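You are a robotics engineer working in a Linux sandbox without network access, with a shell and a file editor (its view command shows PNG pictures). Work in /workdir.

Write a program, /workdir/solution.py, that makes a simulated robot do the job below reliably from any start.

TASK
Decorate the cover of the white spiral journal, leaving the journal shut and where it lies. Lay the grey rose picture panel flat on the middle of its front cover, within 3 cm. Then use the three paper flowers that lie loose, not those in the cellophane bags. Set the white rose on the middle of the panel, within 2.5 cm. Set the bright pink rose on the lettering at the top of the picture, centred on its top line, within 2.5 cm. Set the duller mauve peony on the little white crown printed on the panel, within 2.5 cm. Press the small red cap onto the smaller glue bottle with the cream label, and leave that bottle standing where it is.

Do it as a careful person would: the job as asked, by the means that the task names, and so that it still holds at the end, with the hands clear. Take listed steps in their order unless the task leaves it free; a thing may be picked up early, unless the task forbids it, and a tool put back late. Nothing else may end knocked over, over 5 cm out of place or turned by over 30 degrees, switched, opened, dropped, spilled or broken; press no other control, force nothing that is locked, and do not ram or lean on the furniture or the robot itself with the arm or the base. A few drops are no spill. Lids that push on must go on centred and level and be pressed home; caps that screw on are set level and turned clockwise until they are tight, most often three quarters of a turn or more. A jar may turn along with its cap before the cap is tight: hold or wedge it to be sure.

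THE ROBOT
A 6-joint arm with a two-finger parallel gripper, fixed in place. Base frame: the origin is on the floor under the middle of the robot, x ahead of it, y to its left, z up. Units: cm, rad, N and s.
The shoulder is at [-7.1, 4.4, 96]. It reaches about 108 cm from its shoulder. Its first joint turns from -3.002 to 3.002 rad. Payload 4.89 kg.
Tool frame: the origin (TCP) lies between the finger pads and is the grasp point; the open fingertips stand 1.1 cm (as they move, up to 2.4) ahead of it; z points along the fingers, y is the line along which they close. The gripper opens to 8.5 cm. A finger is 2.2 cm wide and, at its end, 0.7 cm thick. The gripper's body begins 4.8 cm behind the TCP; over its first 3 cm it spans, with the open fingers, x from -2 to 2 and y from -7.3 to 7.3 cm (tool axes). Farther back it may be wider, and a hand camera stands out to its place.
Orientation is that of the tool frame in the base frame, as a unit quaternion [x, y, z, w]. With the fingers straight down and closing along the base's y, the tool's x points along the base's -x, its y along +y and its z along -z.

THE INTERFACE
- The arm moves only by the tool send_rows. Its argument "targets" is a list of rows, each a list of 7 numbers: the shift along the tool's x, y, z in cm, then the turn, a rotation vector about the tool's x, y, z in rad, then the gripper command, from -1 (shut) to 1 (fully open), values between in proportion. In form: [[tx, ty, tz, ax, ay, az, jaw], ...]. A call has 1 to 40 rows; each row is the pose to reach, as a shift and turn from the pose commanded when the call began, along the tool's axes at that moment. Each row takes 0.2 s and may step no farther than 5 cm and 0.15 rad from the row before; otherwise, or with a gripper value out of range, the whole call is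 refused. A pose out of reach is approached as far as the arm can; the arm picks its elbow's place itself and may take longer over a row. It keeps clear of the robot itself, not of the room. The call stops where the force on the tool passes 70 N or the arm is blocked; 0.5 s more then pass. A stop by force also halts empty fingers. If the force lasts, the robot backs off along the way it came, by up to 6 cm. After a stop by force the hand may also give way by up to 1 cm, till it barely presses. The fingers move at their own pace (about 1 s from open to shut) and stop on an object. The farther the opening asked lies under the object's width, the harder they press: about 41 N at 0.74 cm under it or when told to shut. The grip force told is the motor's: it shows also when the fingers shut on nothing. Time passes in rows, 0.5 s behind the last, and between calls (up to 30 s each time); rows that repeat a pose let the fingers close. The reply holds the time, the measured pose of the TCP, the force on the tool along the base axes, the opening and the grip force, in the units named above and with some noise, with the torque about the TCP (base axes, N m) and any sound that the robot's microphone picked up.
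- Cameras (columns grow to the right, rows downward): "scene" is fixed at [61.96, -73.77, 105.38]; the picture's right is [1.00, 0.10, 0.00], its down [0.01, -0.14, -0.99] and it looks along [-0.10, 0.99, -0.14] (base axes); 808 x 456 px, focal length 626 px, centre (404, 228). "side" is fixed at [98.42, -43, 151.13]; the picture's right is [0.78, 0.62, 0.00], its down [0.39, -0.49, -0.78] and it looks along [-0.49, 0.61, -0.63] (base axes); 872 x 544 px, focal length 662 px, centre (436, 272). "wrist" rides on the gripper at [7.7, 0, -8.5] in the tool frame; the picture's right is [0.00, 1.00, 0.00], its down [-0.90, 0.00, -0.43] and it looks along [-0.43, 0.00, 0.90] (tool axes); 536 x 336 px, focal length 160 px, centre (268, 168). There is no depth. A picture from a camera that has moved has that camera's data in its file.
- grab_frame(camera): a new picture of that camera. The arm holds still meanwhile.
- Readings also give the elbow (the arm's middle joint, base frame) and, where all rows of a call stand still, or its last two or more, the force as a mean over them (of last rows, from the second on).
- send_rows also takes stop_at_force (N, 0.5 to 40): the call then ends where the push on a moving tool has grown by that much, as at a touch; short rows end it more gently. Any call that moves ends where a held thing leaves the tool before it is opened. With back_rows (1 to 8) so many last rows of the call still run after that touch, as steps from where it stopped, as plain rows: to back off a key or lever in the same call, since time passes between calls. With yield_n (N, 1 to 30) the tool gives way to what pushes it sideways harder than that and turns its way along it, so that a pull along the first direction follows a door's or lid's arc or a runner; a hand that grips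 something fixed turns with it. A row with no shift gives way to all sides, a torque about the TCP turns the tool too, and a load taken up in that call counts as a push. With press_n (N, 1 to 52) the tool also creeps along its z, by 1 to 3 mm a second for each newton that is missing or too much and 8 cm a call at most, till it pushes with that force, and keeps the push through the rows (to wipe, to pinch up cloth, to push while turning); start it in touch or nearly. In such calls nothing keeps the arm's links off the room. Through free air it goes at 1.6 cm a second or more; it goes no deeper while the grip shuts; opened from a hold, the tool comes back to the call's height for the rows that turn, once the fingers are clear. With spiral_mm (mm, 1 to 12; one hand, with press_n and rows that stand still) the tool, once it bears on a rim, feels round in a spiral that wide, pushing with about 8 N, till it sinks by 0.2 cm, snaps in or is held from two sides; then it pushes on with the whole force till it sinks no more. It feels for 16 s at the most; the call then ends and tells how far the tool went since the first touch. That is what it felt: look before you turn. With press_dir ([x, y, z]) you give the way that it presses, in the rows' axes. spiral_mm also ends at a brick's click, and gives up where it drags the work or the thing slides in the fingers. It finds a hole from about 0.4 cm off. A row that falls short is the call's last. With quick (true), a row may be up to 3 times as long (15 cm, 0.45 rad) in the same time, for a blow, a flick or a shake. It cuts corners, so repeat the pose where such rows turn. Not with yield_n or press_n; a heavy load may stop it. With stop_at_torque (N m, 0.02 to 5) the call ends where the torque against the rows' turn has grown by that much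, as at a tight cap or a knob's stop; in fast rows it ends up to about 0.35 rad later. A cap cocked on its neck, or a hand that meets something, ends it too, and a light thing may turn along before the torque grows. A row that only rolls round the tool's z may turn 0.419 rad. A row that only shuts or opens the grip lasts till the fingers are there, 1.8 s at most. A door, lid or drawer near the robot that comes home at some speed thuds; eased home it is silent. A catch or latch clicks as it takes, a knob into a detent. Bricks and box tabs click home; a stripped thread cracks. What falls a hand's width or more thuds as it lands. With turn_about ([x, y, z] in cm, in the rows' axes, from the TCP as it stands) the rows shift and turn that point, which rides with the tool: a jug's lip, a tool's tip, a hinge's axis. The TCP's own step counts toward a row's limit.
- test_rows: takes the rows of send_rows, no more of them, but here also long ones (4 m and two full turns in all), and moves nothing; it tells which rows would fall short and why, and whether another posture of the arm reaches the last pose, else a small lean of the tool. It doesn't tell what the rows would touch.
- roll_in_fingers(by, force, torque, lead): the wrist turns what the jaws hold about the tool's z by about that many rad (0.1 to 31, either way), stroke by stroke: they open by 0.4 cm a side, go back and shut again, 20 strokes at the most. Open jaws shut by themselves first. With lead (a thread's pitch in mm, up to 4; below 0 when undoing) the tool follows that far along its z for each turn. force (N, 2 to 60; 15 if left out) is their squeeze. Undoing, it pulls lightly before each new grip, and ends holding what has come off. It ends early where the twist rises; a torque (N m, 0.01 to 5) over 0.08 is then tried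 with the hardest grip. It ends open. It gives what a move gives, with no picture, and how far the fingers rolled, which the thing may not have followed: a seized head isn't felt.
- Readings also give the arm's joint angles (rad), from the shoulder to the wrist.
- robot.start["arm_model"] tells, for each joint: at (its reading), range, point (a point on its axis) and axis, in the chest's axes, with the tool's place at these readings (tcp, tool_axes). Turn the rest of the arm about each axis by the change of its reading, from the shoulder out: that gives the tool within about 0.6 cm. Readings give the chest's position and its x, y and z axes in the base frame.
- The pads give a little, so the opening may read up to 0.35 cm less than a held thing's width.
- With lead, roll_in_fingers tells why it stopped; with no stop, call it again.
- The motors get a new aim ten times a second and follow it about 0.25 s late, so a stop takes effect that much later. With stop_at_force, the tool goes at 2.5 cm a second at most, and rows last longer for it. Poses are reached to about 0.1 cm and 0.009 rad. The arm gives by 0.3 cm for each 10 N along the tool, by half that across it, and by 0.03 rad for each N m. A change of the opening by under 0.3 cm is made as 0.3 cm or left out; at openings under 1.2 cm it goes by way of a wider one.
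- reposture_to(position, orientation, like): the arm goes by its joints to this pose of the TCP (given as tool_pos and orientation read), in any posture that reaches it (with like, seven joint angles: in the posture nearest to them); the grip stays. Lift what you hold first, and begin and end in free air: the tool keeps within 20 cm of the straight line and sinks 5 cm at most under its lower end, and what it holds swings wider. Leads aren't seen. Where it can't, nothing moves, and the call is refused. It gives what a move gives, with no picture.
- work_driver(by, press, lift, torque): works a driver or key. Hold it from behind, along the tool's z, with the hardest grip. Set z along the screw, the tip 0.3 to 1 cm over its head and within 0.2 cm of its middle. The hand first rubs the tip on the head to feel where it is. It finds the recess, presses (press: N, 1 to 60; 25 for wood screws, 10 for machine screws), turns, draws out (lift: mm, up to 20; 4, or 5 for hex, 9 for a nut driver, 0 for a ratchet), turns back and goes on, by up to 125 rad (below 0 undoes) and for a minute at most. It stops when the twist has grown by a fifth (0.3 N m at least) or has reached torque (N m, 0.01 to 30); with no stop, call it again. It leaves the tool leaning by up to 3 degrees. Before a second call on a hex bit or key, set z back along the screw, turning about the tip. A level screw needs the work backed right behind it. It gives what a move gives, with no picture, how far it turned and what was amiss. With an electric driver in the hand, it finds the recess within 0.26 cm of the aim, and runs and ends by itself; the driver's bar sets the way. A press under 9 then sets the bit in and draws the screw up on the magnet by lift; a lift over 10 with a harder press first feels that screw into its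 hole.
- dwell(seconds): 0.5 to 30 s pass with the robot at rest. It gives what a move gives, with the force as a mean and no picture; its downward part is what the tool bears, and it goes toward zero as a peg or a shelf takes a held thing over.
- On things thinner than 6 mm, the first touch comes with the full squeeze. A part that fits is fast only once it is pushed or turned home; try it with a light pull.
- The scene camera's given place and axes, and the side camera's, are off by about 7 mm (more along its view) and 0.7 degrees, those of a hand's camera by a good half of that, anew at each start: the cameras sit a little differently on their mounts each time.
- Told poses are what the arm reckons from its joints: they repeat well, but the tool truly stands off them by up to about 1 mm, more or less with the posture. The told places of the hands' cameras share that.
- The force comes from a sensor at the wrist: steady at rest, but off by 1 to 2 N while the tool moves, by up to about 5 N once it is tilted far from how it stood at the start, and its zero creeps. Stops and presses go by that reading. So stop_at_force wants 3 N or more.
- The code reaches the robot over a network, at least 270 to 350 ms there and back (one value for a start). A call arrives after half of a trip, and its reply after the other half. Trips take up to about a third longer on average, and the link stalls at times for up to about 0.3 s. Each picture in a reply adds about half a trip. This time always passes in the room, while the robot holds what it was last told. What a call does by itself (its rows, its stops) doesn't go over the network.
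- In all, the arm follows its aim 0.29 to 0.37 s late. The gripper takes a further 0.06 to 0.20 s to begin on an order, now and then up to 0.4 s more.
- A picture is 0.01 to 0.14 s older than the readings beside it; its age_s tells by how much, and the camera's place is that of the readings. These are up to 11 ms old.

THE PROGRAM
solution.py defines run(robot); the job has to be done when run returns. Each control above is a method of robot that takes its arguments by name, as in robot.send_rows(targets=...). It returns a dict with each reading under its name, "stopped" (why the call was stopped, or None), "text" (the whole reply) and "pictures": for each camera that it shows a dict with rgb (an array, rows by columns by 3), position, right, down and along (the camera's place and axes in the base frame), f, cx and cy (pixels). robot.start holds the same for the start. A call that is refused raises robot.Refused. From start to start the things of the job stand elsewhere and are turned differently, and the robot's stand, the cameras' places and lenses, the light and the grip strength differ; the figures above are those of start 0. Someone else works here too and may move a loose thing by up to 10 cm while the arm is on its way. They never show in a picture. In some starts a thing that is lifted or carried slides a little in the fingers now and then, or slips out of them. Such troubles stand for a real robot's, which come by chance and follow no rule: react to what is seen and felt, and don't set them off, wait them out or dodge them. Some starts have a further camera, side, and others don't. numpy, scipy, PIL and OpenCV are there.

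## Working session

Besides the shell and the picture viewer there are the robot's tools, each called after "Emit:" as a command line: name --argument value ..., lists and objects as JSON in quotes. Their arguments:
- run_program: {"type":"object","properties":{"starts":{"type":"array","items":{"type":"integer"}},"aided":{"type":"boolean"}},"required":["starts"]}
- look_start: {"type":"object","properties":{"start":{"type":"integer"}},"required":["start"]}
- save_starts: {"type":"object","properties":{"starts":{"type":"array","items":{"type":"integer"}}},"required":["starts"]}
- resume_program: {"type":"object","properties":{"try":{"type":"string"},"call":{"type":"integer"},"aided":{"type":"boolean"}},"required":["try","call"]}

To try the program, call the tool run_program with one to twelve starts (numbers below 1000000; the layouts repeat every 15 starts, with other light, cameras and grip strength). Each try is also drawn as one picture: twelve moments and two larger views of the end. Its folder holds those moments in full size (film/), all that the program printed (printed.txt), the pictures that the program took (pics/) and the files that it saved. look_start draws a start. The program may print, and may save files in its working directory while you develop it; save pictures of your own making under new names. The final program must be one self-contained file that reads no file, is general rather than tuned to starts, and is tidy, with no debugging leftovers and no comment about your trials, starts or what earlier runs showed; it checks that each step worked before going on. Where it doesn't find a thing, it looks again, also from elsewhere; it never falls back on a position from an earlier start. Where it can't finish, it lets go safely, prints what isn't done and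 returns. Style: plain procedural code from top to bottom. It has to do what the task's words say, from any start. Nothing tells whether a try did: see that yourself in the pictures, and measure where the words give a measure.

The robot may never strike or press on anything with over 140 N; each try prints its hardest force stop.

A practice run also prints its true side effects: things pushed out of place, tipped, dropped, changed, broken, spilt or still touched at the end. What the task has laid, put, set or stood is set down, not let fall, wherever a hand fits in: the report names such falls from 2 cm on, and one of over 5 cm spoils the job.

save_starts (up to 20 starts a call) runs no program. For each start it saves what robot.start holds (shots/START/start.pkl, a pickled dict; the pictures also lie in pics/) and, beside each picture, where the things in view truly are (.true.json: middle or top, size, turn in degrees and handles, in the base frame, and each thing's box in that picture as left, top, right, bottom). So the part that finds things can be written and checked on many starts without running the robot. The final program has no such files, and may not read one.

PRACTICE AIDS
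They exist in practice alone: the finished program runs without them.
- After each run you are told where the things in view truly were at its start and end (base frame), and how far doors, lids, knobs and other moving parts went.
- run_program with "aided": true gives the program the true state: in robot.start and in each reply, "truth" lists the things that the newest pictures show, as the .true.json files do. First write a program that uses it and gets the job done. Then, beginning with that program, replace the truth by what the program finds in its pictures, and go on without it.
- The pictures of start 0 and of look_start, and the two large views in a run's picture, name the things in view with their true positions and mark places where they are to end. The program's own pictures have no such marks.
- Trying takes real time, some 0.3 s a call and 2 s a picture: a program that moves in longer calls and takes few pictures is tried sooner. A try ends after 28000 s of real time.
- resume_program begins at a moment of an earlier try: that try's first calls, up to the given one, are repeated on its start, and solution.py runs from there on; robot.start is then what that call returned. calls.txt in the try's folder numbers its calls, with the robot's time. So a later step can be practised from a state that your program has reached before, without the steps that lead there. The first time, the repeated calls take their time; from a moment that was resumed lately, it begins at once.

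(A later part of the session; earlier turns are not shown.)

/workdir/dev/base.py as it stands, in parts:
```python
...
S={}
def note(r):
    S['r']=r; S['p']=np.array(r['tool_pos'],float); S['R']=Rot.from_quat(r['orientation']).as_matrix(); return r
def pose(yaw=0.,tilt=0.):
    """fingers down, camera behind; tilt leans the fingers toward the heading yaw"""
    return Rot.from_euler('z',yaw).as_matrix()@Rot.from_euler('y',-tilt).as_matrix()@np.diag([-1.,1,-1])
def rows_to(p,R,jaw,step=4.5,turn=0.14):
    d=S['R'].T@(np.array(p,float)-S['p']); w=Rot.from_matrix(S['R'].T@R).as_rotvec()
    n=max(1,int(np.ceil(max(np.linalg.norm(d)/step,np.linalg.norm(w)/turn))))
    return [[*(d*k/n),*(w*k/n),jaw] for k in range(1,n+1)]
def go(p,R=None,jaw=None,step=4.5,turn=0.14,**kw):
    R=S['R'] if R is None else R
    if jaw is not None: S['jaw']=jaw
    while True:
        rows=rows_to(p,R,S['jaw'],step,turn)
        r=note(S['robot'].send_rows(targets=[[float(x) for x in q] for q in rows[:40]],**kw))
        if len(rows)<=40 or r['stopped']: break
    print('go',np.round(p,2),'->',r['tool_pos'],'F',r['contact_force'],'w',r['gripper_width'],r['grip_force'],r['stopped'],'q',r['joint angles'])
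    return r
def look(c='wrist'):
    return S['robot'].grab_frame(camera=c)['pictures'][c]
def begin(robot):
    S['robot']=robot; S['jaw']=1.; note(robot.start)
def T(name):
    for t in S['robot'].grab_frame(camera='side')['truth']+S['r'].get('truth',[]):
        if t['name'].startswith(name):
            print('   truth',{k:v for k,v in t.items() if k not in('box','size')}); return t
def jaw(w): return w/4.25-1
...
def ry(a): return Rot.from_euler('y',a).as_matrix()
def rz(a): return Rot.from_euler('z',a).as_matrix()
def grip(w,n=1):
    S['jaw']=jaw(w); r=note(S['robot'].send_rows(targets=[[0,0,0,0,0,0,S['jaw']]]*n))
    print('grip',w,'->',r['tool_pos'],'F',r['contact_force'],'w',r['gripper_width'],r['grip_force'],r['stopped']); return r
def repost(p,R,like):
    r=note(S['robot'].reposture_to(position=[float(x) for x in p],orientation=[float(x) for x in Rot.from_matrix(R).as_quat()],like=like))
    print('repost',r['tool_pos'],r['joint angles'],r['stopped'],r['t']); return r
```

```bash
cd /workdir; head -32 runs/007_start0/printed.txt | cut -c1-190 | sed "s/'name': 'rose picture panel', //"; ls runs/007_start0/pics/*.png | tr '\n' ' ' | sed 's#runs/007_start0/pics/##g'
```

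```text
   truth {'centre': [37.4, 58.8, 75.1], 'yaw': -90.0, 'tilt': 0, 'foot_top_z': [75.0, 75.1]}
go [39.4 58.8 78.5] -> [39.44, 58.82, 78.46] F [-0.7, 0.2, 0.5] w 4.03 0.0 None q [0.853, 0.691, 0.0, 1.609, 2.299, 1.569, 0.853]
   truth {'centre': [37.4, 58.8, 75.1], 'yaw': -90.0, 'tilt': 0, 'foot_top_z': [75.0, 75.1]}
go [39.4 58.8 78.5] -> [39.29, 58.8, 78.6] F [-0.1, 0.1, 0.2] w 4.03 0.2 None q [0.855, 0.688, 0.0, 1.613, 2.3, 1.571, 0.855]
   truth {'centre': [37.4, 58.8, 75.1], 'yaw': -90.0, 'tilt': 0, 'foot_top_z': [75.0, 75.1]}
go [39.4 58.8 78.5] -> [39.43, 58.82, 78.42] F [-0.2, 0.4, 0.2] w 4.03 0.1 None q [0.853, 0.691, 0.0, 1.609, 2.3, 1.571, 0.853]
go [39.4 58.8 76. ] -> [39.43, 58.74, 77.34] F [-0.1, 0.5, 1.2] w 4.03 0.5 stopped in row 1: the force on the tool changed by as much as was asked; the commanded pose now lies on the row's l
go [27.53 58.74 77.34] -> [27.54, 58.78, 77.35] F [1.1, -0.1, 2.6] w 4.03 0.1 None q [1.004, 0.621, 0.0, 1.782, 2.405, 1.573, 1.004]
   truth {'centre': [28.0, 58.8, 75.1], 'yaw': -90.0, 'tilt': 0, 'foot_top_z': [75.0, 75.1]}
go [27.54 58.78 85.35] -> [27.54, 58.76, 85.19] F [0.0, 0.3, -0.2] w 4.03 0.0 None q [1.004, 0.494, 0.0, 1.737, 2.232, 1.571, 1.004]
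   truth {'centre': [28.0, 58.8, 75.1], 'yaw': -90.0, 'tilt': 0, 'foot_top_z': [75.0, 75.1]}
go [ 35  50 105] -> [34.94, 50.11, 105.01] F [-0.7, 0.0, 0.1] w 4.03 0.0 None q [0.815, 0.19, 0.0, 1.599, 1.789, 1.574, 0.815]
go [ 55  22 105] -> [55.07, 22.01, 105.05] F [-0.3, 0.2, 0.0] w 4.03 0.1 None q [0.168, 0.093, 0.0, 1.71, 1.801, 1.566, 0.168]
repost [40.02, 57.95, 107.93] [0.578, 0.284, 0.0, 1.59, -0.187, -0.817, -1.925] None 24.2
go [14.11 55.93 95.15] -> [15.68, 56.14, 96.12] F [-1.0, -2.3, 0.7] w 3.03 0.1 None q [1.552, 0.457, 0.0, 1.894, 0.731, -2.705, -1.531]
go [14.11 55.93 75.15] -> [15.09, 56.07, 88.46] F [-1.5, -2.5, 0.7] w 3.03 0.1 None q [1.569, 0.616, 0.0, 1.909, 0.925, -2.752, -1.552]
go [19.74 57.98 75.15] -> [19.66, 57.98, 75.14] F [-1.8, -2.1, 0.8] w 3.03 0.0 None q [1.484, 0.925, 0.0, 1.827, 1.169, -2.704, -1.557]
grip 0 -> [19.66, 57.96, 75.14] F [-1.8, -2.2, 0.8] w 0.0 30.1 None
   truth {'centre': [41.2, 33.2, 0.1], 'yaw': 69.0, 'tilt': 0, 'foot_top_z': [0.0, 0.1]}
go [19.74 57.98 76.15] -> [19.76, 58.0, 76.11] F [-1.4, -1.9, 0.0] w 0.0 30.4 None q [1.48, 0.906, 0.0, 1.838, 1.176, -2.7, -1.574]
   truth {'centre': [41.2, 33.2, 0.1], 'yaw': 69.0, 'tilt': 0, 'foot_top_z': [0.0, 0.1]}
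go [20.52 57.98 84.49] -> [20.53, 57.95, 84.56] F [-1.1, -1.8, 0.4] w 0.0 30.1 None q [1.422, 0.677, 0.0, 1.669, 0.073, -2.487, -0.824]
   truth {'centre': [41.2, 33.2, 0.1], 'yaw': 69.0, 'tilt': 0, 'foot_top_z': [0.0, 0.1]}
   truth {'name': 'front of the white journal', 'top': [91.0, 26.2, 77.0], 'yaw': -90.0}
go [67.52 49.18 86.49] -> [67.45, 49.09, 86.35] F [-1.2, -1.5, 0.3] w 0.0 30.0 None q [0.552, 0.726, 0.0, 1.459, 0.197, -1.726, -1.344]
   truth {'centre': [41.2, 33.2, 0.1], 'yaw': 69.0, 'tilt': 0, 'foot_top_z': [0.0, 0.1]}
go [83.52 25.38 86.49] -> [83.5, 25.29, 86.52] F [-1.5, -2.0, 0.8] w 0.0 30.5 None q [0.063, 0.761, 0.0, 1.391, 0.152, -1.279, -1.543]
   truth {'centre': [41.2, 33.2, 0.1], 'yaw': 69.0, 'tilt': 0, 'foot_top_z': [0.0, 0.1]}
go [84.12 25.38 83.65] -> [84.12, 25.38, 83.61] F [-0.9, -1.9, 0.8] w 0.0 30.4 None q [0.065, 0.81, 0.0, 1.389, 0.208, -1.281, -1.543]
   truth {'centre': [41.2, 33.2, 0.1], 'yaw': 69.0, 'tilt': 0, 'foot_top_z': [0.0, 0.1]}
grip 1 -> [84.11, 25.37, 83.62] F [-0.8, -1.9, 0.6] w 1.0 0.1 None
grip 2 -> [84.11, 25.37, 83.62] F [-0.9, -1.7, 0.6] w 2.0 0.0 None
000_scene.png 000_side.png 000_wrist.png 001_side.png 003_side.png 006_side.png 011_side.png 013_wrist.png 014_side.png 022_wrist.png 023_side.png 026_wrist.png 029_wrist.png 030_side.png 032_side.png 033_wrist.png 036_side.png 037_wrist.png 038_side.png 041_side.png 043_side.png 044_wrist.png 047_side.png 048_wrist.png 058_side.png 059_wrist.png 061_side.png 065_side.png 066_wrist.png 073_wrist.png 
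```

```bash
cd /workdir; sed -n 12,20p runs/007_start0/calls.txt; cat > dev/e3.py <<'E'
def run(robot):
    begin(robot); S['jaw']=jaw(3)
    def test(p,R):
        t=robot.test_rows(targets=[[float(x) for x in q] for q in rows_to(p,R,S['jaw'])][:40])['text']
        print('test',np.round(p,1),t[:300])
    for hd in (20,30,40):
        h=np.radians(hd); u=np.array([np.cos(h),np.sin(h),0])
        R=pose(h,np.pi/2,)@rz(np.pi/2)
        g=np.array([22,58.8,75.15])-2.4*u
        test(g-6*u+[0,0,20],R)
    h=np.radians(20); u=np.array([np.cos(h),np.sin(h),0])
    R=pose(h,np.pi/2,)@rz(np.pi/2)
    g=np.array([22,58.8,75.15])-2.4*u
    print(go(g-6*u+[0,0,20],R)['text'][-420:])
    go(g-6*u+[0,0,20],R)
    test(g-6*u,R)
    print(go(g-6*u,R)['text'][-420:]); look('side')
    print(go(g-6*u,R,step=2)['text'][-420:]); look('side')
E
cat dev/base.py dev/e3.py > solution.py
```

```text
12 15.2 s grab_frame
13 17.7 s send_rows
14 20.3 s send_rows
15 24.2 s reposture_to
16 26.9 s send_rows
17 28.4 s send_rows
18 28.7 s grab_frame
19 29.4 s grab_frame
20 32.2 s send_rows
```

Emit:
resume_program --try "runs/007_start0" --call 15 --aided false

```text
start 0: the program ran to its end; ended at 34 s after 10 calls; force stops 0; side effects: none; picture: runs/008_start0/film.png
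truly, at the start (base frame, cm): rose picture panel middle [37.4, 58.8, 75.1], turned -90.0 degrees; front of the white journal top [91.0, 26.2, 77.0], turned -90.0 degrees; full-blown white paper rose middle [77.9, 42.5, 76.0], turned -90.0 degrees; full-blown pink paper rose middle [78.7, 45.8, 76.0], turned -90.0 degrees; back of the picture panel, along its top edge top [42.8, 58.8, 75.0], turned 90.0 degrees; paper peony middle [58.5, 41.4, 76.0], turned -90.0 degrees; lower right corner of the picture panel top [33.8, 56.0, 75.1], turned -90.0 degrees; paper glue bottle middle [34.7, 12.8, 80.6], turned 157.0 degrees
truly, at the end (base frame, cm): rose picture panel middle [28.0, 58.8, 75.1], turned -90.0 degrees; front of the white journal top [91.0, 26.2, 77.0], turned -90.0 degrees; full-blown white paper rose middle [77.9, 42.5, 76.0], turned -90.0 degrees; full-blown pink paper rose middle [78.7, 45.8, 76.0], turned -90.0 degrees; back of the picture panel, along its top edge top [33.4, 58.8, 75.0], turned 90.0 degrees; paper peony middle [58.5, 41.4, 76.0], turned -90.0 degrees; lower right corner of the picture panel top [24.4, 56.0, 75.1], turned -90.0 degrees; paper glue bottle middle [34.7, 12.8, 80.6], turned 157.0 degrees; white card offcut middle [52.5, 63.0, 75.0], its own corners [[52.2, 68.0, 75.0], [51.5, 58.1, 75.0], [52.9, 58.0, 75.0], [53.6, 67.9, 75.0]], 100% lying open
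truly, parts that move: brown journal cover turns from 0 (shut) to 180 (open) degrees: -0 at the start, -0 to -0 on the way, -0 at the end; first chipboard page of the brown journal turns from 0 (shut) to 180 (open) degrees: -0 at the start, -0 to -0 on the way, -0 at the end; second chipboard page of the brown journal turns from 0 (shut) to 180 (open) degrees: -0 at the start, -0 to -0 on the way, -0 at the end; fourth chipboard page of the brown journal turns from 0 (shut) to 180 (open) degrees: -0 at the start, -0 to -0 on the way, -0 at the end; third chipboard page of the brown journal turns from 0 (shut) to 180 (open) degrees: -0 at the start, -0 to -0 on the way, -0 at the end; fifth chipboard page of the brown journal turns from 0 (shut) to 180 (open) degrees: -0 at the start, -0 to -0 on the way, -0 at the end
test [14.1 55.9 95.2] would fall short: row 8 (row 8: the arm would meet the robot's body; short by 1.8 cm and 0.07 rad; no clear posture reaches the last pose from here; it does with the tool turned by [-0.087, 0.244, 0.0] rad about the base axes)
test [14.7 54.6 95.2] every row is in reach
test [15.6 53.4 95.2] every row is in reach
go [14.11 55.93 95.15] -> [15.65, 56.12, 96.11] F [-1.8, -2.6, 0.6] w 3.03 0.2 None q [1.552, 0.456, 0.0, 1.894, 0.731, -2.707, -1.529]
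ripper_width: 3.03
grip_force: 0.2
joint angles: [1.552, 0.456, 0.0, 1.894, 0.731, -2.707, -1.529]
elbow: [5.71, 18.7, 134.2]
out of reach, approached as far as the arm can: row 8 (row 8: the arm would meet the robot's body; short by 1.8 cm and 0.07 rad)
joints allow a turn about the tool's z of: [4.538, -1.396]
chest position: [-0.0, -0.01, 96.0]
chest axes: [[1.0, 0.0001, 0.0], [-0.0001, 1.0, 0.0], [0.0, 0.0, 1.0]]
go [14.11 55.93 95.15] -> [15.25, 56.07, 95.75] F [-1.8, -2.4, 0.7] w 3.03 0.0 None q [1.564, 0.471, 0.0, 1.88, 0.728, -2.737, -1.527]
test [14.1 55.9 75.2] would fall short: row 1, 2, 3, 4, 5 (row 1: the arm would meet the robot's body; short by 2.2 cm and 0.0 rad; no clear posture reaches the last pose from here; it does with the tool turned by [-0.087, 0.244, 0.0] rad about the base axes)
go [14.11 55.93 75.15] -> [15.19, 56.04, 93.87] F [-1.7, -2.0, 1.1] w 3.03 0.1 None q [1.567, 0.508, 0.0, 1.892, 0.791, -2.745, -1.541]
, 0.2]
gripper_width: 3.03
grip_force: 0.1
joint angles: [1.567, 0.508, 0.0, 1.892, 0.791, -2.745, -1.541]
elbow: [5.39, 20.72, 133.11]
out of reach, approached as far as the arm can: row 1 (row 1: the arm would meet the robot's body; short by 2.2 cm and 0.0 rad)
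joints allow a turn about the tool's z of: [0.0, -1.396]
chest position: [0.01, -0.01, 96.0]
chest axes: [[1.0, 0.0, 0.0], [0.0, 1.0, 0.0], [0.0, 0.0, 1.0]]
go [14.11 55.93 75.15] -> [15.16, 56.06, 93.88] F [-1.5, -2.1, 1.3] w 3.03 0.0 None q [1.567, 0.508, 0.0, 1.892, 0.787, -2.745, -1.539]
 0.25]
gripper_width: 3.03
grip_force: 0.0
joint angles: [1.567, 0.508, 0.0, 1.892, 0.787, -2.745, -1.539]
elbow: [5.39, 20.72, 133.11]
out of reach, approached as far as the arm can: row 1 (row 1: the arm would meet the robot's body; short by 1.9 cm and 0.0 rad)
joints allow a turn about the tool's z of: [0.0, -1.396]
chest position: [0.01, -0.01, 96.0]
chest axes: [[1.0, 0.0, 0.0], [0.0, 1.0, 0.0], [0.0, 0.0, 1.0]]
```

```bash
cd /workdir; python3 - <<'E'
s=open('dev/base.py').read()
s=s.replace("""r['stopped'],'q',r['joint angles'])""","""(r['stopped'] or '')[:90])
    if not kw and np.linalg.norm(S['p']-p)>0.6: print('SHORT',r['text'][-500:])""")
s=s.replace("{k:v for k,v in t.items() if k not in('box','size')}","name,[v for k,v in t.items() if k not in('box','size','name')]")
s=s.replace("S['robot'].grab_frame(camera='side')['truth']+S['r'].get('truth',[])","S['robot'].grab_frame(camera='wrist')['truth']+S['r'].get('truth',[])")
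open('dev/base.py','w').write(s)
E
cat > dev/e2.py <<'E'
def run(robot):
    begin(robot)
    j=np.array(T('front of')['top']); edge=j[0]-68
    go(np.array(T('rose picture')['centre'])+[0,0,20],pose(),jaw(4))
    for it in range(4):
        c=np.array(T('rose picture')['centre'])
        dx=edge+7-4.5-c[0]
        if abs(dx)<0.6: break
        for k in range(3):
            go([c[0]+3,c[1],78.3],pose(),jaw(4))
            c0=c; c=np.array(T('rose picture')['centre'])
            if np.linalg.norm(c-c0)<0.5: break
        r=go([c[0]+3,c[1],76],stop_at_force=3)
        go(S['p'],press_n=4)
        c=np.array(T('rose picture')['centre']); dx=edge+7-4.5-c[0]
        r=go(S['p']+[dx,0,0],step=0.6,press_n=4); T('rose picture')
        go(S['p']+[0,0,2])
    c=np.array(T('rose picture')['centre'])
    h=np.radians(35); u=np.array([np.cos(h),np.sin(h),0])
    R=pose(h,np.pi/2,)@rz(np.pi/2)
    tip=np.array([edge-1.3,c[1],75.15]); g=tip-2.4*u
    go([35,50,105],pose())
    A=[55,22,105]; B=[40,58,108]; RB=pose(np.radians(80),np.radians(70))@rz(np.pi/2)
    go(A,pose())
    repost(B,RB,[0.6,.3,0,1.6,-0.1,-0.85,-1.9])
    go(g-7*u+[0,0,20],R,jaw(3))
    go(g-7*u,R,jaw(3)); T('rose picture')
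    go(g,R,step=2); T('rose picture')
    grip(0); T('rose picture')
    go(g+[0,0,1],R,step=1); T('rose picture')
    a=np.radians(25)
    off=np.array([c[0],c[1],75.15])-g
    R2=ry(a)@R
    def at(cen,a): return np.array(cen)-ry(a)@off
    go(at([c[0],c[1],81],a),R2,step=2,turn=0.08); T('rose picture')
    go(at([75,50,83],a),R2,step=3); T('rose picture')
    go(at([j[0],j[1],83],a),R2,step=3); T('rose picture')
    p=at([j[0]+0.6,j[1],77.2+7*np.sin(a)],a)
    go(p,R2,step=1); T('rose picture')
    for w in (1,2,3,4,5,6,7): grip(w)
    T('rose picture')
    go(p+[0,0,-3],R2,step=0.5,stop_at_force=3); T('rose picture'); 
    go(S['p']+[0,0,0.3],R2)
    go(S['p']+[-6,0,0],R2,step=0.5); T('rose picture')
    go(S['p']+[-5,0,15],R2)
    go(B,RB)
    repost(A,pose(),[0.2,0.1,0,1.7,1.8,1.57,0.2])
    go([88,26,95],pose(0.2,0.1)); T('rose picture')
E
cat dev/base.py dev/e2.py > solution.py
```

```text
(no output)
```

Emit:
run_program --starts '[1]' --aided true

```text
start 1: the program ran to its end; ended at 92 s after 61 calls; force stops 0; side effects: none; picture: runs/009_start1/film.png
truly, at the start (base frame, cm): rose picture panel middle [48.9, 52.2, 75.1], turned -90.0 degrees; front of the white journal top [96.0, 21.2, 77.0], turned -90.0 degrees; full-blown white paper rose middle [82.9, 37.5, 76.0], turned -90.0 degrees; full-blown pink paper rose middle [83.7, 40.8, 76.0], turned -90.0 degrees; back of the picture panel, along its top edge top [54.3, 52.2, 75.0], turned 90.0 degrees; paper peony middle [70.7, 38.3, 76.0], turned -90.0 degrees; lower right corner of the picture panel top [45.3, 49.4, 75.1], turned -90.0 degrees; paper glue bottle middle [41.4, 13.4, 80.6], turned -144.0 degrees; white card offcut middle [57.5, 58.0, 75.0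], its own corners [[57.2, 63.0, 75.0], [56.5, 53.0, 75.0], [57.9, 53.0, 75.0], [58.6, 62.9, 75.0]], 100% lying open; black card offcut middle [61.5, 57.0, 75.0], its own corners [[59.5, 62.1, 75.0], [61.8, 51.5, 75.0], [63.5, 51.9, 75.0], [61.3, 62.5, 75.0]], 100% lying open; card sheet middle [70.9, 21.1, 75.2], its own corners [[56.7, 31.8, 75.2], [57.2, 9.8, 75.2], [85.2, 10.4, 75.2], [84.6, 32.4, 75.2]], 100% lying open
truly, at the end (base frame, cm): rose picture panel middle [95.7, 21.0, 77.1], turned -89.0 degrees; front of the white journal top [96.0, 21.2, 77.0], turned -90.0 degrees; full-blown white paper rose middle [82.9, 37.5, 76.0], turned -90.0 degrees; full-blown pink paper rose middle [83.7, 40.8, 76.0], turned -90.0 degrees; back of the picture panel, along its top edge top [101.1, 21.1, 77.0], turned 91.0 degrees; paper peony middle [70.7, 38.3, 76.0], turned -90.0 degrees; lower right corner of the picture panel top [92.1, 18.1, 77.2], turned -89.0 degrees; paper glue bottle middle [41.4, 13.4, 80.6], turned -144.0 degrees; white journal cover middle [96.0, 22.0, 76.9], turned to -0.0 degrees (shut 0.0, open 180.0); first chipboard page of the white journal middle [96.0, 22.2, 76.7], turned to -0.0 degrees (shut 0.0, open 180.0); second chipboard page of the white journal middle [96.0, 22.2, 76.5], turned to -0.0 degrees (shut 0.0, open 180.0); third chipboard page of the white journal middle [96.0, 22.2, 76.3], turned to -0.0 degrees (shut 0.0, open 180.0); fourth chipboard page of the white journal middle [96.0, 22.2, 76.2], turned to -0.0 degrees (shut 0.0, open 180.0); fifth chipboard page of the white journal middle [96.0, 22.2, 76.0], turned to -0.0 degrees (shut 0.0, open 180.0); sixth chipboard page of the white journal middle [96.0, 22.2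, 75.8], turned to -0.0 degrees (shut 0.0, open 180.0); seventh chipboard page of the white journal middle [96.0, 22.2, 75.7], turned to -0.0 degrees (shut 0.0, open 180.0)
truly, parts that move: brown journal cover turns from 0 (shut) to 180 (open) degrees: -0 at the start, -0 to -0 on the way, -0 at the end; first chipboard page of the brown journal turns from 0 (shut) to 180 (open) degrees: -0 at the start, -0 to -0 on the way, -0 at the end; second chipboard page of the brown journal turns from 0 (shut) to 180 (open) degrees: -0 at the start, -0 to -0 on the way, -0 at the end; third chipboard page of the brown journal turns from 0 (shut) to 180 (open) degrees: -0 at the start, -0 to -0 on the way, -0 at the end; fourth chipboard page of the brown journal turns from 0 (shut) to 180 (open) degrees: -0 at the start, -0 to -0 on the way, -0 at the end; fifth chipboard page of the brown journal turns from 0 (shut) to 180 (open) degrees: -0 at the start, -0 to -0 on the way, -0 at the end; white journal cover turns from 0 (shut) to 180 (open) degrees: -0 at the start, -0 to -0 on the way, -0 at the end; first chipboard page of the white journal turns from 0 (shut) to 180 (open) degrees: -0 at the start, -0 to -0 on the way, -0 at the end
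75.05] F [0.2, -1.4, -0.8] w 3.0 0.0 
   truth rose picture [[30.8, 52.2, 75.1], -90.0, 0, [75.0, 75.1]]
go [24.73 50.82 75.15] -> [24.69, 50.9, 75.17] F [0.1, -1.5, -2.0] w 3.0 0.1 
   truth rose picture [[30.8, 52.2, 75.1], -90.0, 0, [75.0, 75.1]]
grip 0 -> [24.69, 50.89, 75.18] F [0.2, -1.5, -1.7] w 0.11 17.2 None
   truth rose picture [[30.8, 52.2, 75.2], -90.0, 0, [75.1, 75.3]]
go [24.73 50.82 76.15] -> [24.71, 50.76, 76.16] F [0.6, -1.4, -2.3] w 0.11 16.8 
   truth rose picture [[30.8, 52.1, 76.1], -90.0, 0, [76.0, 76.2]]
go [25.3  50.82 83.56] -> [25.27, 50.75, 83.57] F [1.1, -0.8, 0.2] w 0.11 17.4 
   truth rose picture [[30.8, 52.1, 81.0], -90.0, 25, [77.9, 84.0]]
go [69.5  48.62 85.56] -> [69.51, 48.51, 85.67] F [0.5, -0.8, 0.2] w 0.11 16.8 
   truth rose picture [[75.0, 49.8, 83.1], -90.0, 25, [80.1, 86.1]]
go [90.5  19.82 85.56] -> [90.39, 19.74, 85.53] F [1.1, -1.0, 0.0] w 0.11 16.8 
   truth rose picture [[95.9, 21.1, 82.9], -90.0, 25, [79.9, 86.0]]
go [91.1  19.82 82.72] -> [91.13, 19.81, 82.75] F [0.8, -0.2, -0.2] w 0.11 17.5 
   truth rose picture [[96.6, 21.2, 80.1], -90.0, 25, [77.1, 83.1]]
grip 1 -> [91.12, 19.81, 82.75] F [0.7, -0.3, 0.0] w 0.99 0.0 None
grip 2 -> [91.12, 19.81, 82.75] F [0.8, -0.3, -0.2] w 2.01 0.1 None
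grip 3 -> [91.12, 19.81, 82.75] F [0.9, -0.3, 0.0] w 3.0 0.1 None
grip 4 -> [91.12, 19.81, 82.75] F [0.7, -0.3, -0.1] w 3.99 0.1 None
grip 5 -> [91.12, 19.81, 82.75] F [0.8, -0.5, 0.1] w 5.02 0.1 None
grip 6 -> [91.12, 19.81, 82.75] F [0.9, -0.3, 0.1] w 6.0 0.1 None
grip 7 -> [91.12, 19.81, 82.75] F [0.9, -0.3, 0.1] w 6.99 0.1 None
   truth rose picture [[95.9, 21.0, 78.5], -89.0, 11, [77.0, 79.9]]
go [91.1  19.82 79.72] -> [91.1, 19.81, 82.22] F [1.2, -0.7, 0.9] w 6.99 0.1 stopped in row 4: the force on the tool changed by as much as was asked; the commanded pos
   truth rose picture [[96.0, 21.0, 78.2], -89.0, 9, [77.0, 79.4]]
go [91.1  19.81 82.52] -> [91.09, 19.83, 82.52] F [0.8, -0.8, -0.2] w 6.99 0.0 
go [85.09 19.83 82.52] -> [85.12, 19.9, 82.49] F [0.7, -1.1, 0.3] w 6.99 0.0 
   truth rose picture [[95.7, 21.0, 77.1], -89.0, 0, [77.0, 77.2]]
go [80.12 19.9  97.49] -> [80.08, 19.84, 97.44] F [0.9, -1.1, 0.3] w 6.99 0.2 
go [ 40  58 108] -> [39.93, 58.04, 108.09] F [-0.9, -4.3, 1.3] w 6.99 0.1 
repost [55.01, 22.0, 104.97] [0.169, 0.093, 0.0, 1.712, 1.803, 1.569, 0.169] None 89.0
go [88 26 95] -> [88.0, 26.06, 95.1] F [0.7, -0.2, 0.3] w 6.99 0.1 
   truth rose picture [[95.7, 21.0, 77.1], -89.0, 0, [77.0, 77.2]]
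```

```bash
cd /workdir; head -22 runs/009_start1/printed.txt | cut -c1-120; cat > dev/e3.py <<'E'
def run(robot):
    begin(robot); S['jaw']=jaw(5.5)
    pc=np.array(T('rose picture')['centre'])
    t=np.radians(25)
    for name,hd,off,dy,w in (('full-blown white',76,[0.2,0],0,3.4),('full-blown pink',76,[5.3,0],0,3.3),('paper peony',90,[-3.3,-2.6],1.9,2.7)):
        R=pose(np.radians(hd),t)
        c=np.array(T(name)['centre'])+[0,dy,0]
        go([c[0],c[1],88],R,jaw(5.5))
        for k in range(3):
            g=np.array([c[0],c[1],75.2+0.7])-2.2*R[:,2]
            go(g+[0,0,3],R); c0=c; c=np.array(T(name)['centre'])+[0,dy,0]
            if np.linalg.norm(c-c0)<0.3: break
        go(g,R,step=1,stop_at_force=4); T(name)
        for ww in (w+0.4,w,w-0.4,w-0.8): grip(ww)
        T(name)
        go(g+[0,0,4],R,step=1); T(name)
        R=pose(np.radians(15),t)
        g=np.array([pc[0]+off[0],pc[1]+off[1],77.1+0.7])-2.2*R[:,2]
        go(g+[0,0,2.5],R,step=2); T(name)
        go(g+[0,0,-0.5],R,step=0.5,stop_at_force=3); T(name)
        grip(w+1.2)
        go(g+[-2,0,5],R,step=1); T(name)
    go([70,20,100],pose()); look()
    go([49,-5,100],pose())
    for k in range(2):
        c=np.array(T('red nozzle')['centre'])
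        go([c[0],c[1],82],pose(),jaw(3))
    go([c[0],c[1],77.8],pose(),step=1); T('red nozzle')
    for ww in (1.8,1.4,1.0,0): grip(ww)
    T('red nozzle')
    go([c[0],c[1],90.5],pose()); T('red nozzle')
    for k in range(2):
        b=np.array(T('paper glue')['centre'])
        go([b[0],b[1],90],pose()); T('red nozzle')
    r=go([b[0],b[1],85],pose(),step=0.3,stop_at_force=4); print(r['text']); T('red nozzle'); T('paper glue')
    for f in (10,20,30):
        r=note(robot.send_rows(targets=[[0,0,0,0,0,0,-1]]*6,press_n=f)); print(r['text'][:200],r['text'][-200:]); T('red nozzle')
    grip(4); go(S['p']+[0,0,6]); T('red nozzle'); T('paper glue'); look('side')
E
cat dev/base.py dev/e3.py > solution.py
```

```text
   truth front of [[96.0, 21.2, 77.0], -90.0]
   truth rose picture [[48.9, 52.2, 75.1], -90.0, 0, [75.0, 75.1]]
go [48.9 52.2 95.1] -> [48.85, 52.2, 95.08] F [0.2, -0.3, 0.3] w 4.07 0.1 
   truth rose picture [[48.9, 52.2, 75.1], -90.0, 0, [75.0, 75.1]]
go [51.9 52.2 78.3] -> [51.92, 52.26, 78.32] F [-0.5, -0.2, 0.4] w 4.07 0.1 
   truth rose picture [[48.9, 52.2, 75.1], -90.0, 0, [75.0, 75.1]]
go [51.9 52.2 76. ] -> [51.93, 52.24, 77.39] F [0.5, -0.7, 1.2] w 4.07 0.5 stopped in row 1: the force on the tool chang
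go [51.93 52.24 77.39] -> [51.92, 52.25, 77.39] F [0.1, -0.8, 2.7] w 4.07 0.2 
   truth rose picture [[48.9, 52.2, 75.1], -90.0, 0, [75.0, 75.1]]
go [33.52 52.25 77.39] -> [33.49, 52.23, 77.39] F [1.5, -0.8, 4.1] w 4.07 0.2 
   truth rose picture [[32.7, 52.2, 75.1], -90.0, 0, [75.0, 75.1]]
go [33.49 52.23 79.39] -> [33.54, 52.23, 79.28] F [0.4, -0.4, 0.0] w 4.07 0.1 
   truth rose picture [[32.7, 52.2, 75.1], -90.0, 0, [75.0, 75.1]]
go [35.7 52.2 78.3] -> [35.74, 52.16, 78.3] F [0.4, -0.6, -0.6] w 4.07 0.1 
   truth rose picture [[32.7, 52.2, 75.1], -90.0, 0, [75.0, 75.1]]
go [35.7 52.2 76. ] -> [35.7, 52.21, 77.38] F [-0.2, -0.6, 0.5] w 4.07 0.3 stopped in row 1: the force on the tool chang
go [35.7  52.21 77.38] -> [35.71, 52.21, 77.37] F [-0.3, -0.4, 2.5] w 4.07 0.1 
   truth rose picture [[32.7, 52.2, 75.1], -90.0, 0, [75.0, 75.1]]
go [33.51 52.21 77.37] -> [33.51, 52.22, 77.39] F [1.5, -0.2, 2.1] w 4.07 0.4 
   truth rose picture [[30.8, 52.2, 75.1], -90.0, 0, [75.0, 75.1]]
go [33.51 52.22 79.39] -> [33.43, 52.18, 79.24] F [0.6, -0.2, -0.2] w 4.07 0.1 
   truth rose picture [[30.8, 52.2, 75.1], -90.0, 0, [75.0, 75.1]]
```

Emit:
resume_program --try "runs/009_start1" --call 60 --aided true

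```text
start 1: the program ran to its end; ended at 226 s after 97 calls; force stops 0; side effects: rose mauve broken; picture: runs/010_start1/film.png
truly, at the start (base frame, cm): rose picture panel middle [48.9, 52.2, 75.1], turned -90.0 degrees; front of the white journal top [96.0, 21.2, 77.0], turned -90.0 degrees; full-blown white paper rose middle [82.9, 37.5, 76.0], turned -90.0 degrees; full-blown pink paper rose middle [83.7, 40.8, 76.0], turned -90.0 degrees; back of the picture panel, along its top edge top [54.3, 52.2, 75.0], turned 90.0 degrees; paper peony middle [70.7, 38.3, 76.0], turned -90.0 degrees; lower right corner of the picture panel top [45.3, 49.4, 75.1], turned -90.0 degrees; paper glue bottle middle [41.4, 13.4, 80.6], turned -144.0 degrees; white card offcut middle [57.5, 58.0, 75.0], its own corners [[57.2, 63.0, 75.0], [56.5, 53.0, 75.0], [57.9, 53.0, 75.0], [58.6, 62.9, 75.0]], 100% lying open; black card offcut middle [61.5, 57.0, 75.0], its own corners [[59.5, 62.1, 75.0], [61.8, 51.5, 75.0], [63.5, 51.9, 75.0], [61.3, 62.5, 75.0]], 100% lying open; card sheet middle [70.9, 21.1, 75.2], its own corners [[56.7, 31.8, 75.2], [57.2, 9.8, 75.2], [85.2, 10.4, 75.2], [84.6, 32.4, 75.2]], 100% lying open
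truly, at the end (base frame, cm): rose picture panel middle [95.7, 21.0, 77.1], turned -89.0 degrees; front of the white journal top [96.0, 21.2, 77.0], turned -90.0 degrees; full-blown white paper rose middle [95.9, 21.0, 78.0], turned -149.0 degrees; full-blown pink paper rose middle [83.7, 40.8, 76.0], turned -89.0 degrees; back of the picture panel, along its top edge top [101.1, 21.1, 77.0], turned 91.0 degrees; paper peony middle [90.6, 18.0, 78.0], turned -167.0 degrees; lower right corner of the picture panel top [92.1, 18.1, 77.2], turned -89.0 degrees; paper glue bottle middle [41.4, 13.5, 80.6], turned -144.0 degrees; red nozzle cap middle [41.4, 13.5, 85.7], turned -90.0 degrees; card sheet middle [70.9, 21.1, 75.2], its own corners [[56.7, 31.8, 75.2], [57.2, 9.8, 75.2], [85.2, 10.4, 75.2], [84.6, 32.4, 75.2]], 100% lying open; ivory paper rosebud middle [70.6, -2.6, 75.7], turned -12.0 degrees; small pale pink paper rose middle [72.8, -2.2, 75.9], turned -120.0 degrees; small pale pink paper rose middle [71.6, -5.1, 75.9], turned 89.0 degrees; gold stud middle [65.1, -12.9, 75.4], turned -90.0 degrees; small pale pink paper rose middle [74.6, -1.2, 76.4], turned 119.0 degrees; pale pink paper rosebud middle [73.9, -4.2, 75.8], turned 155.0 degrees
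truly, parts that move: brown journal cover turns from 0 (shut) to 180 (open) degrees: -0 at the start, -0 to -0 on the way, -0 at the end; first chipboard page of the brown journal turns from 0 (shut) to 180 (open) degrees: -0 at the start, -0 to -0 on the way, -0 at the end; second chipboard page of the brown journal turns from 0 (shut) to 180 (open) degrees: -0 at the start, -0 to -0 on the way, -0 at the end; third chipboard page of the brown journal turns from 0 (shut) to 180 (open) degrees: -0 at the start, -0 to -0 on the way, -0 at the end; fourth chipboard page of the brown journal turns from 0 (shut) to 180 (open) degrees: -0 at the start, -0 to -0 on the way, -0 at the end; fifth chipboard page of the brown journal turns from 0 (shut) to 180 (open) degrees: -0 at the start, -0 to -0 on the way, -0 at the end; white journal cover turns from 0 (shut) to 180 (open) degrees: -0 at the start, -0 to -0 on the way, -0 at the end; first chipboard page of the white journal turns from 0 (shut) to 180 (open) degrees: -0 at the start, -0 to -0 on the way, -0 at the end
chest position: [-0.01, 0.01, 95.98]
chest axes: [[1.0, 0.0, 0.0], [0.0, 1.0, 0.0], [0.0, 0.0, 1.0]]
heard: snap
stopped in row 12: the force on the tool changed by as much as was asked; the commanded pose now lies on the row's line, as far along as the tool got
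   truth red nozzle [[41.4, 13.4, 85.7], -90.0, 1, [84.3, 87.2]]
   truth paper glue [[41.4, 13.4, 80.7], -144.0, 1, [75.0, 86.4]]
t: 214.4
tool_pos: [41.46, 13.4, 87.08]
orientation: [0.003, 1.0, 0.001, 0.001]
contact_force: [0.3, 0.9, 8.0]
mean force: [-0.24, 0.63, 8.76]
moment: [0.05, 0.12, 0.0]
gripper_width: 1.03
grip_force:  0.003]
elbow: [3.1, 0.71, 138.4]
joints allow a turn about the tool's z of: [2.967, -2.967]
chest position: [-0.02, 0.01, 95.98]
chest axes: [[1.0, 0.0, 0.0001], [0.0, 1.0, 0.0], [-0.0001, 0.0, 1.0]]
   truth red nozzle [[41.4, 13.4, 85.7], -90.0, 1, [84.2, 87.1]]
t: 217.2
tool_pos: [41.47, 13.44, 87.07]
orientation: [-0.002, 1.0, 0.0, 0.0]
contact_force: [-2.1, 1.4, 18.6]
mean force: [-2.08, 1.15, 18.32]
moment: [0.03, 0.13, -0.01]
gripper_width: 1.03
grip_for 0.003]
elbow: [3.29, 0.72, 138.4]
joints allow a turn about the tool's z of: [2.967, -2.967]
chest position: [-0.04, 0.01, 95.98]
chest axes: [[1.0, 0.0, 0.0003], [0.0, 1.0, 0.0], [-0.0003, 0.0, 1.0]]
   truth red nozzle [[41.5, 13.4, 85.7], -90.0, 0, [84.2, 87.1]]
t: 219.9
tool_pos: [41.54, 13.46, 86.61]
orientation: [-0.003, 1.0, 0.0, 0.0]
contact_force: [-2.5, 0.7, 27.0]
mean force: [-2.89, 0.96, 25.58]
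moment: [0.11, 0.22, 0.01]
gripper_width: 1.18
grip_forc 
elbow: [3.79, 0.7, 138.4]
joints allow a turn about the tool's z of: [2.967, -2.967]
chest position: [-0.05, -0.0, 95.98]
chest axes: [[1.0, 0.0, 0.0004], [0.0, 1.0, 0.0001], [-0.0004, -0.0001, 1.0]]
   truth red nozzle [[41.4, 13.5, 85.7], -90.0, 0, [84.2, 87.1]]
grip 4 -> [41.54, 13.46, 86.62] F [0.7, -0.9, 0.3] w 3.95 0.0 None
go [41.54 13.46 92.62] -> [41.42, 13.4, 91.66] F [0.2, -0.2, -0.3] w 3.95 0.2 
SHORT t: 223.8
tool_pos: [41.42, 13.4, 91.66]
orientation: [-0.003, 1.0, 0.0, 0.0]
contact_force: [0.2, -0.2, -0.3]
moment: [0.02, 0.02, 0.0]
gripper_width: 3.95
grip_force: 0.2
joint angles: [0.0, -0.166, 0.0, 2.334, 2.169, 1.571, -0.005]
elbow: [-0.99, 0.68, 137.9]
joints allow a turn about the tool's z of: [2.967, -2.967]
chest position: [-0.01, 0.01, 95.98]
chest axes: [[1.0, 0.0, 0.0], [0.0, 1.0, 0.0], [0.0, 0.0, 1.0]]
   truth red nozzle [[41.4, 13.5, 85.7], -90.0, 0, [84.2, 87.1]]
   truth paper glue [[41.4, 13.5, 80.6], -144.0, 0, [75.0, 86.3]]
```

```bash
cd /workdir; grep -E "^go|^grip |truth|heard" runs/010_start1/printed.txt | cut -c1-125 | head -95
```

```text
   truth rose picture [[95.7, 21.0, 77.1], -89.0, 0, [77.0, 77.2]]
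   truth full-blown white [[82.9, 37.5, 76.0], -90.0, 0, [75.2, 76.8]]
go [82.9 37.5 88. ] -> [82.89, 37.53, 88.08] F [0.5, -1.3, 1.8] w 5.51 0.1 
go [82.68 36.6  80.89] -> [82.65, 36.51, 80.88] F [0.5, -1.7, 2.0] w 5.51 0.2 
   truth full-blown white [[82.9, 37.5, 76.0], -90.0, 0, [75.2, 76.8]]
go [82.68 36.6  77.89] -> [82.65, 36.62, 77.93] F [0.5, -1.7, 2.1] w 5.51 0.0 
   truth full-blown white [[82.9, 37.5, 76.0], -90.0, 0, [75.2, 76.8]]
grip 3.8 -> [82.65, 36.62, 77.93] F [0.3, -1.9, 2.1] w 3.8 0.0 None
grip 3.4 -> [82.65, 36.62, 77.93] F [0.5, -1.7, 2.0] w 3.38 0.1 None
grip 3.0 -> [82.65, 36.62, 77.93] F [0.4, -1.9, 2.2] w 3.0 0.2 None
grip 2.5999999999999996 -> [82.63, 36.61, 77.85] F [0.2, -1.9, 1.6] w 2.93 6.2 stopped in row 1: the held thing left the tool
   truth full-blown white [[82.9, 37.5, 76.0], -88.0, 0, [75.2, 76.8]]
go [82.68 36.6  81.89] -> [82.66, 36.62, 81.97] F [0.2, -1.2, 1.4] w 2.62 0.8 
   truth full-blown white [[82.9, 37.5, 80.1], -88.0, 0, [79.3, 80.9]]
go [95.   20.76 82.29] -> [94.99, 20.69, 82.16] F [1.1, 0.4, 0.1] w 2.62 1.2 
   truth full-blown white [[95.8, 20.9, 80.3], -149.0, 0, [79.5, 81.1]]
go [95.   20.76 79.29] -> [95.01, 20.83, 79.81] F [1.6, 0.3, 1.0] w 2.7 1.5 stopped in row 6: the force on the tool changed b
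   truth full-blown white [[95.9, 21.0, 78.0], -149.0, 1, [77.1, 78.8]]
grip 4.6 -> [95.01, 20.83, 79.81] F [1.1, 0.2, 0.5] w 4.64 0.0 None
go [93.   20.76 84.79] -> [93.02, 20.73, 84.77] F [1.0, -0.1, -0.1] w 4.64 0.0 
   truth full-blown white [[95.9, 21.0, 78.0], -149.0, 0, [77.2, 78.8]]
   truth full-blown pink [[83.7, 40.8, 76.0], -90.0, 0, [75.2, 76.8]]
go [83.7 40.8 88. ] -> [83.59, 40.79, 88.0] F [0.4, -1.7, 1.5] w 5.51 0.0 
go [83.48 39.9  80.89] -> [83.47, 39.86, 80.93] F [0.1, -1.4, 1.9] w 5.51 0.0 
   truth full-blown pink [[83.7, 40.8, 76.0], -90.0, 0, [75.2, 76.8]]
go [83.48 39.9  77.89] -> [83.48, 39.86, 77.88] F [0.2, -1.5, 1.6] w 5.51 0.0 
   truth full-blown pink [[83.7, 40.8, 76.0], -90.0, 0, [75.2, 76.8]]
grip 3.6999999999999997 -> [83.48, 39.85, 77.89] F [0.3, -1.4, 1.7] w 3.72 0.0 None
grip 3.3 -> [83.48, 39.85, 77.88] F [0.2, -1.5, 2.0] w 3.31 0.0 None
grip 2.9 -> [83.47, 39.85, 77.9] F [0.2, -1.2, 1.6] w 3.19 1.8 stopped in row 1: the held thing left the tool; the commanded 
grip 2.5 -> [83.48, 39.85, 77.93] F [0.1, -1.3, 1.8] w 2.96 10.2 stopped in row 1: the held thing left the tool; the commande
   truth full-blown pink [[83.7, 40.8, 76.0], -89.0, 0, [75.2, 76.8]]
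go [83.48 39.9  81.89] -> [83.47, 39.85, 79.65] F [0.7, -1.5, 1.0] w 2.51 0.0 stopped in row 2: the held thing left the tool;
   truth full-blown pink [[83.7, 40.8, 76.0], -89.0, 0, [75.2, 76.8]]
go [100.1   20.76  82.29] -> [100.1, 20.73, 82.3] F [0.8, 0.8, -0.3] w 2.51 0.0 
   truth full-blown pink [[83.7, 40.8, 76.0], -89.0, 0, [75.2, 76.8]]
go [100.1   20.76  79.29] -> [100.12, 20.76, 79.82] F [1.3, 0.3, 1.3] w 2.51 0.0 stopped in row 7: the force on the tool chan
   truth full-blown pink [[83.7, 40.8, 76.0], -89.0, 0, [75.2, 76.8]]
grip 4.5 -> [100.12, 20.76, 79.82] F [0.9, 0.1, 0.1] w 4.52 0.0 None
go [98.1  20.76 84.79] -> [98.07, 20.78, 84.78] F [1.2, 0.2, 0.3] w 4.52 0.0 
   truth full-blown pink [[83.7, 40.8, 76.0], -89.0, 0, [75.2, 76.8]]
   truth paper peony [[70.7, 38.3, 76.0], -90.0, 0, [75.2, 76.9]]
go [70.7 40.2 88. ] -> [70.77, 40.29, 87.98] F [0.7, -1.7, 2.0] w 5.51 0.0 
go [70.7  39.27 80.89] -> [70.7, 39.28, 80.93] F [0.0, -2.2, 1.5] w 5.51 0.0 
   truth paper peony [[70.7, 38.3, 76.0], -90.0, 0, [75.2, 76.9]]
go [70.7  39.27 77.89] -> [70.72, 39.26, 77.93] F [0.4, -1.6, 2.3] w 5.51 0.0 
   truth paper peony [[70.7, 38.3, 76.0], -90.0, 0, [75.2, 76.9]]
grip 3.1 -> [70.72, 39.26, 77.92] F [0.7, -1.8, 2.4] w 3.12 0.0 None
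grip 2.7 -> [70.72, 39.26, 77.92] F [0.9, -1.6, 2.6] w 2.74 0.0 None
grip 2.3000000000000003 -> [70.71, 39.25, 77.95] F [0.6, -2.1, 2.4] w 2.51 4.1 stopped in row 1: the held thing left the tool
grip 1.9000000000000001 -> [70.68, 39.22, 77.98] F [0.6, -1.7, 2.1] w 2.2 3.9 stopped in row 1: the held thing left the tool;
   truth paper peony [[70.6, 38.3, 76.1], -91.0, 1, [75.2, 76.9]]
go [70.7  39.27 81.89] -> [70.72, 39.23, 81.9] F [0.0, -1.9, 1.1] w 1.86 2.0 
   truth paper peony [[70.6, 38.3, 80.0], -92.0, 1, [79.1, 80.8]]
go [91.5  18.16 82.29] -> [91.52, 18.29, 82.32] F [0.6, -0.1, 0.0] w 1.86 2.2 
   truth paper peony [[90.6, 18.1, 80.4], -167.0, 1, [79.5, 81.2]]
go [91.5  18.16 79.29] -> [91.51, 18.2, 79.88] F [1.3, 0.5, 0.1] w 1.86 2.0 stopped in row 7: the force on the tool changed b
   truth paper peony [[90.6, 18.0, 78.1], -167.0, 1, [77.2, 79.0]]
grip 3.9000000000000004 -> [91.51, 18.2, 79.9] F [1.2, 0.5, 0.0] w 3.95 0.0 None
go [89.5  18.16 84.79] -> [89.56, 18.15, 84.86] F [1.1, 0.3, -0.1] w 3.95 0.0 
   truth paper peony [[90.6, 18.0, 78.0], -167.0, 0, [77.1, 78.9]]
go [ 70  20 100] -> [69.91, 19.83, 99.93] F [0.7, -0.4, 0.0] w 3.95 0.2 
go [ 49  -5 100] -> [48.87, -4.86, 100.07] F [0.6, -0.2, 0.0] w 3.95 0.1 
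   truth red nozzle [[49.0, -5.0, 76.4], -90.0, 0, [75.0, 77.8]]
go [49. -5. 82.] -> [48.95, -5.13, 82.03] F [0.5, -0.2, 0.3] w 2.96 0.0 
   truth red nozzle [[49.0, -5.0, 76.4], -90.0, 0, [75.0, 77.8]]
go [49. -5. 82.] -> [48.97, -5.01, 82.03] F [0.6, -0.9, 0.2] w 2.96 0.0 
go [49.  -5.  77.8] -> [48.98, -5.03, 77.8] F [0.4, 0.1, -0.4] w 2.96 0.0 
   truth red nozzle [[49.0, -5.0, 76.4], -90.0, 0, [75.0, 77.8]]
grip 1.8 -> [48.98, -5.03, 77.81] F [0.5, 0.0, -0.5] w 1.75 0.0 None
grip 1.4 -> [48.98, -5.03, 77.81] F [0.4, 0.1, -0.6] w 1.37 0.0 None
grip 1.0 -> [48.98, -5.03, 77.81] F [0.4, 0.2, -0.3] w 1.03 3.5 None
grip 0 -> [48.98, -5.03, 77.81] F [0.5, 0.1, -0.6] w 1.03 21.7 None
   truth red nozzle [[49.0, -5.0, 76.4], -90.0, 0, [75.0, 77.9]]
go [49.  -5.  90.5] -> [49.06, -4.99, 90.45] F [-0.1, -0.6, 0.2] w 1.03 21.2 
   truth red nozzle [[49.1, -5.0, 89.1], -90.0, 1, [87.7, 90.5]]
   truth paper glue [[41.4, 13.4, 80.6], -144.0, 0, [75.0, 86.3]]
go [41.4 13.4 90. ] -> [41.35, 13.37, 90.05] F [0.7, -0.1, -0.2] w 1.03 21.0 
   truth red nozzle [[41.3, 13.4, 88.7], -90.0, 1, [87.2, 90.1]]
   truth paper glue [[41.4, 13.4, 80.6], -144.0, 0, [75.0, 86.3]]
go [41.4 13.4 90. ] -> [41.43, 13.38, 89.97] F [0.5, -1.0, -0.4] w 1.03 20.9 
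   truth red nozzle [[41.4, 13.4, 88.6], -90.0, 1, [87.1, 90.0]]
go [41.4 13.4 85. ] -> [41.45, 13.37, 87.1] F [1.0, -0.5, -0.6] w 1.03 21.3 stopped in row 12: the force on the tool changed 
heard: snap
   truth red nozzle [[41.4, 13.4, 85.7], -90.0, 1, [84.3, 87.2]]
   truth paper glue [[41.4, 13.4, 80.7], -144.0, 1, [75.0, 86.4]]
   truth red nozzle [[41.4, 13.4, 85.7], -90.0, 1, [84.2, 87.1]]
   truth red nozzle [[41.5, 13.4, 85.7], -90.0, 0, [84.2, 87.1]]
   truth red nozzle [[41.4, 13.5, 85.7], -90.0, 0, [84.2, 87.1]]
grip 4 -> [41.54, 13.46, 86.62] F [0.7, -0.9, 0.3] w 3.95 0.0 None
go [41.54 13.46 92.62] -> [41.42, 13.4, 91.66] F [0.2, -0.2, -0.3] w 3.95 0.2 
   truth red nozzle [[41.4, 13.5, 85.7], -90.0, 0, [84.2, 87.1]]
   truth paper glue [[41.4, 13.5, 80.6], -144.0, 0, [75.0, 86.3]]
```

```bash
cd /workdir; cat > dev/e3.py <<'E'
def run(robot):
    begin(robot); S['jaw']=jaw(5.5)
    t=np.radians(0)
    for name,hd,dy,w in (('full-blown white',76,0,3.4),('full-blown pink',76,0,3.3),('paper peony',90,1.9,2.7)):
        R=pose(np.radians(hd),t)
        c=np.array(T(name)['centre'])+[0,dy,0]
        go([c[0],c[1],84],R,jaw(5))
        g=np.array([c[0],c[1],75.2+0.15])-2.3*R[:,2]
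        go(g+[0,0,2],R); look()
        go(g,R,step=0.5,stop_at_force=4); look()
        for ww in np.arange(w+0.62,1,-0.31):
            r=note(robot.send_rows(targets=[[0,0,0,0,0,0,jaw(ww)]]*3)); S['jaw']=jaw(ww)
            r2=robot.dwell(seconds=1)
            print(round(ww,2),r['gripper_width'],r['grip_force'],'|',r2['gripper_width'],r2['grip_force'],(r['stopped'] or '')[:50])
            if r2['grip_force']>0.8: break
        T(name)
        go(g+[0,0,2],R,step=0.5); T(name)
        go(g,R,step=0.5); grip(5); go(g+[0,0,5],R); T(name)
E
cat dev/base.py dev/e3.py > solution.py
```

```text
(no output)
```

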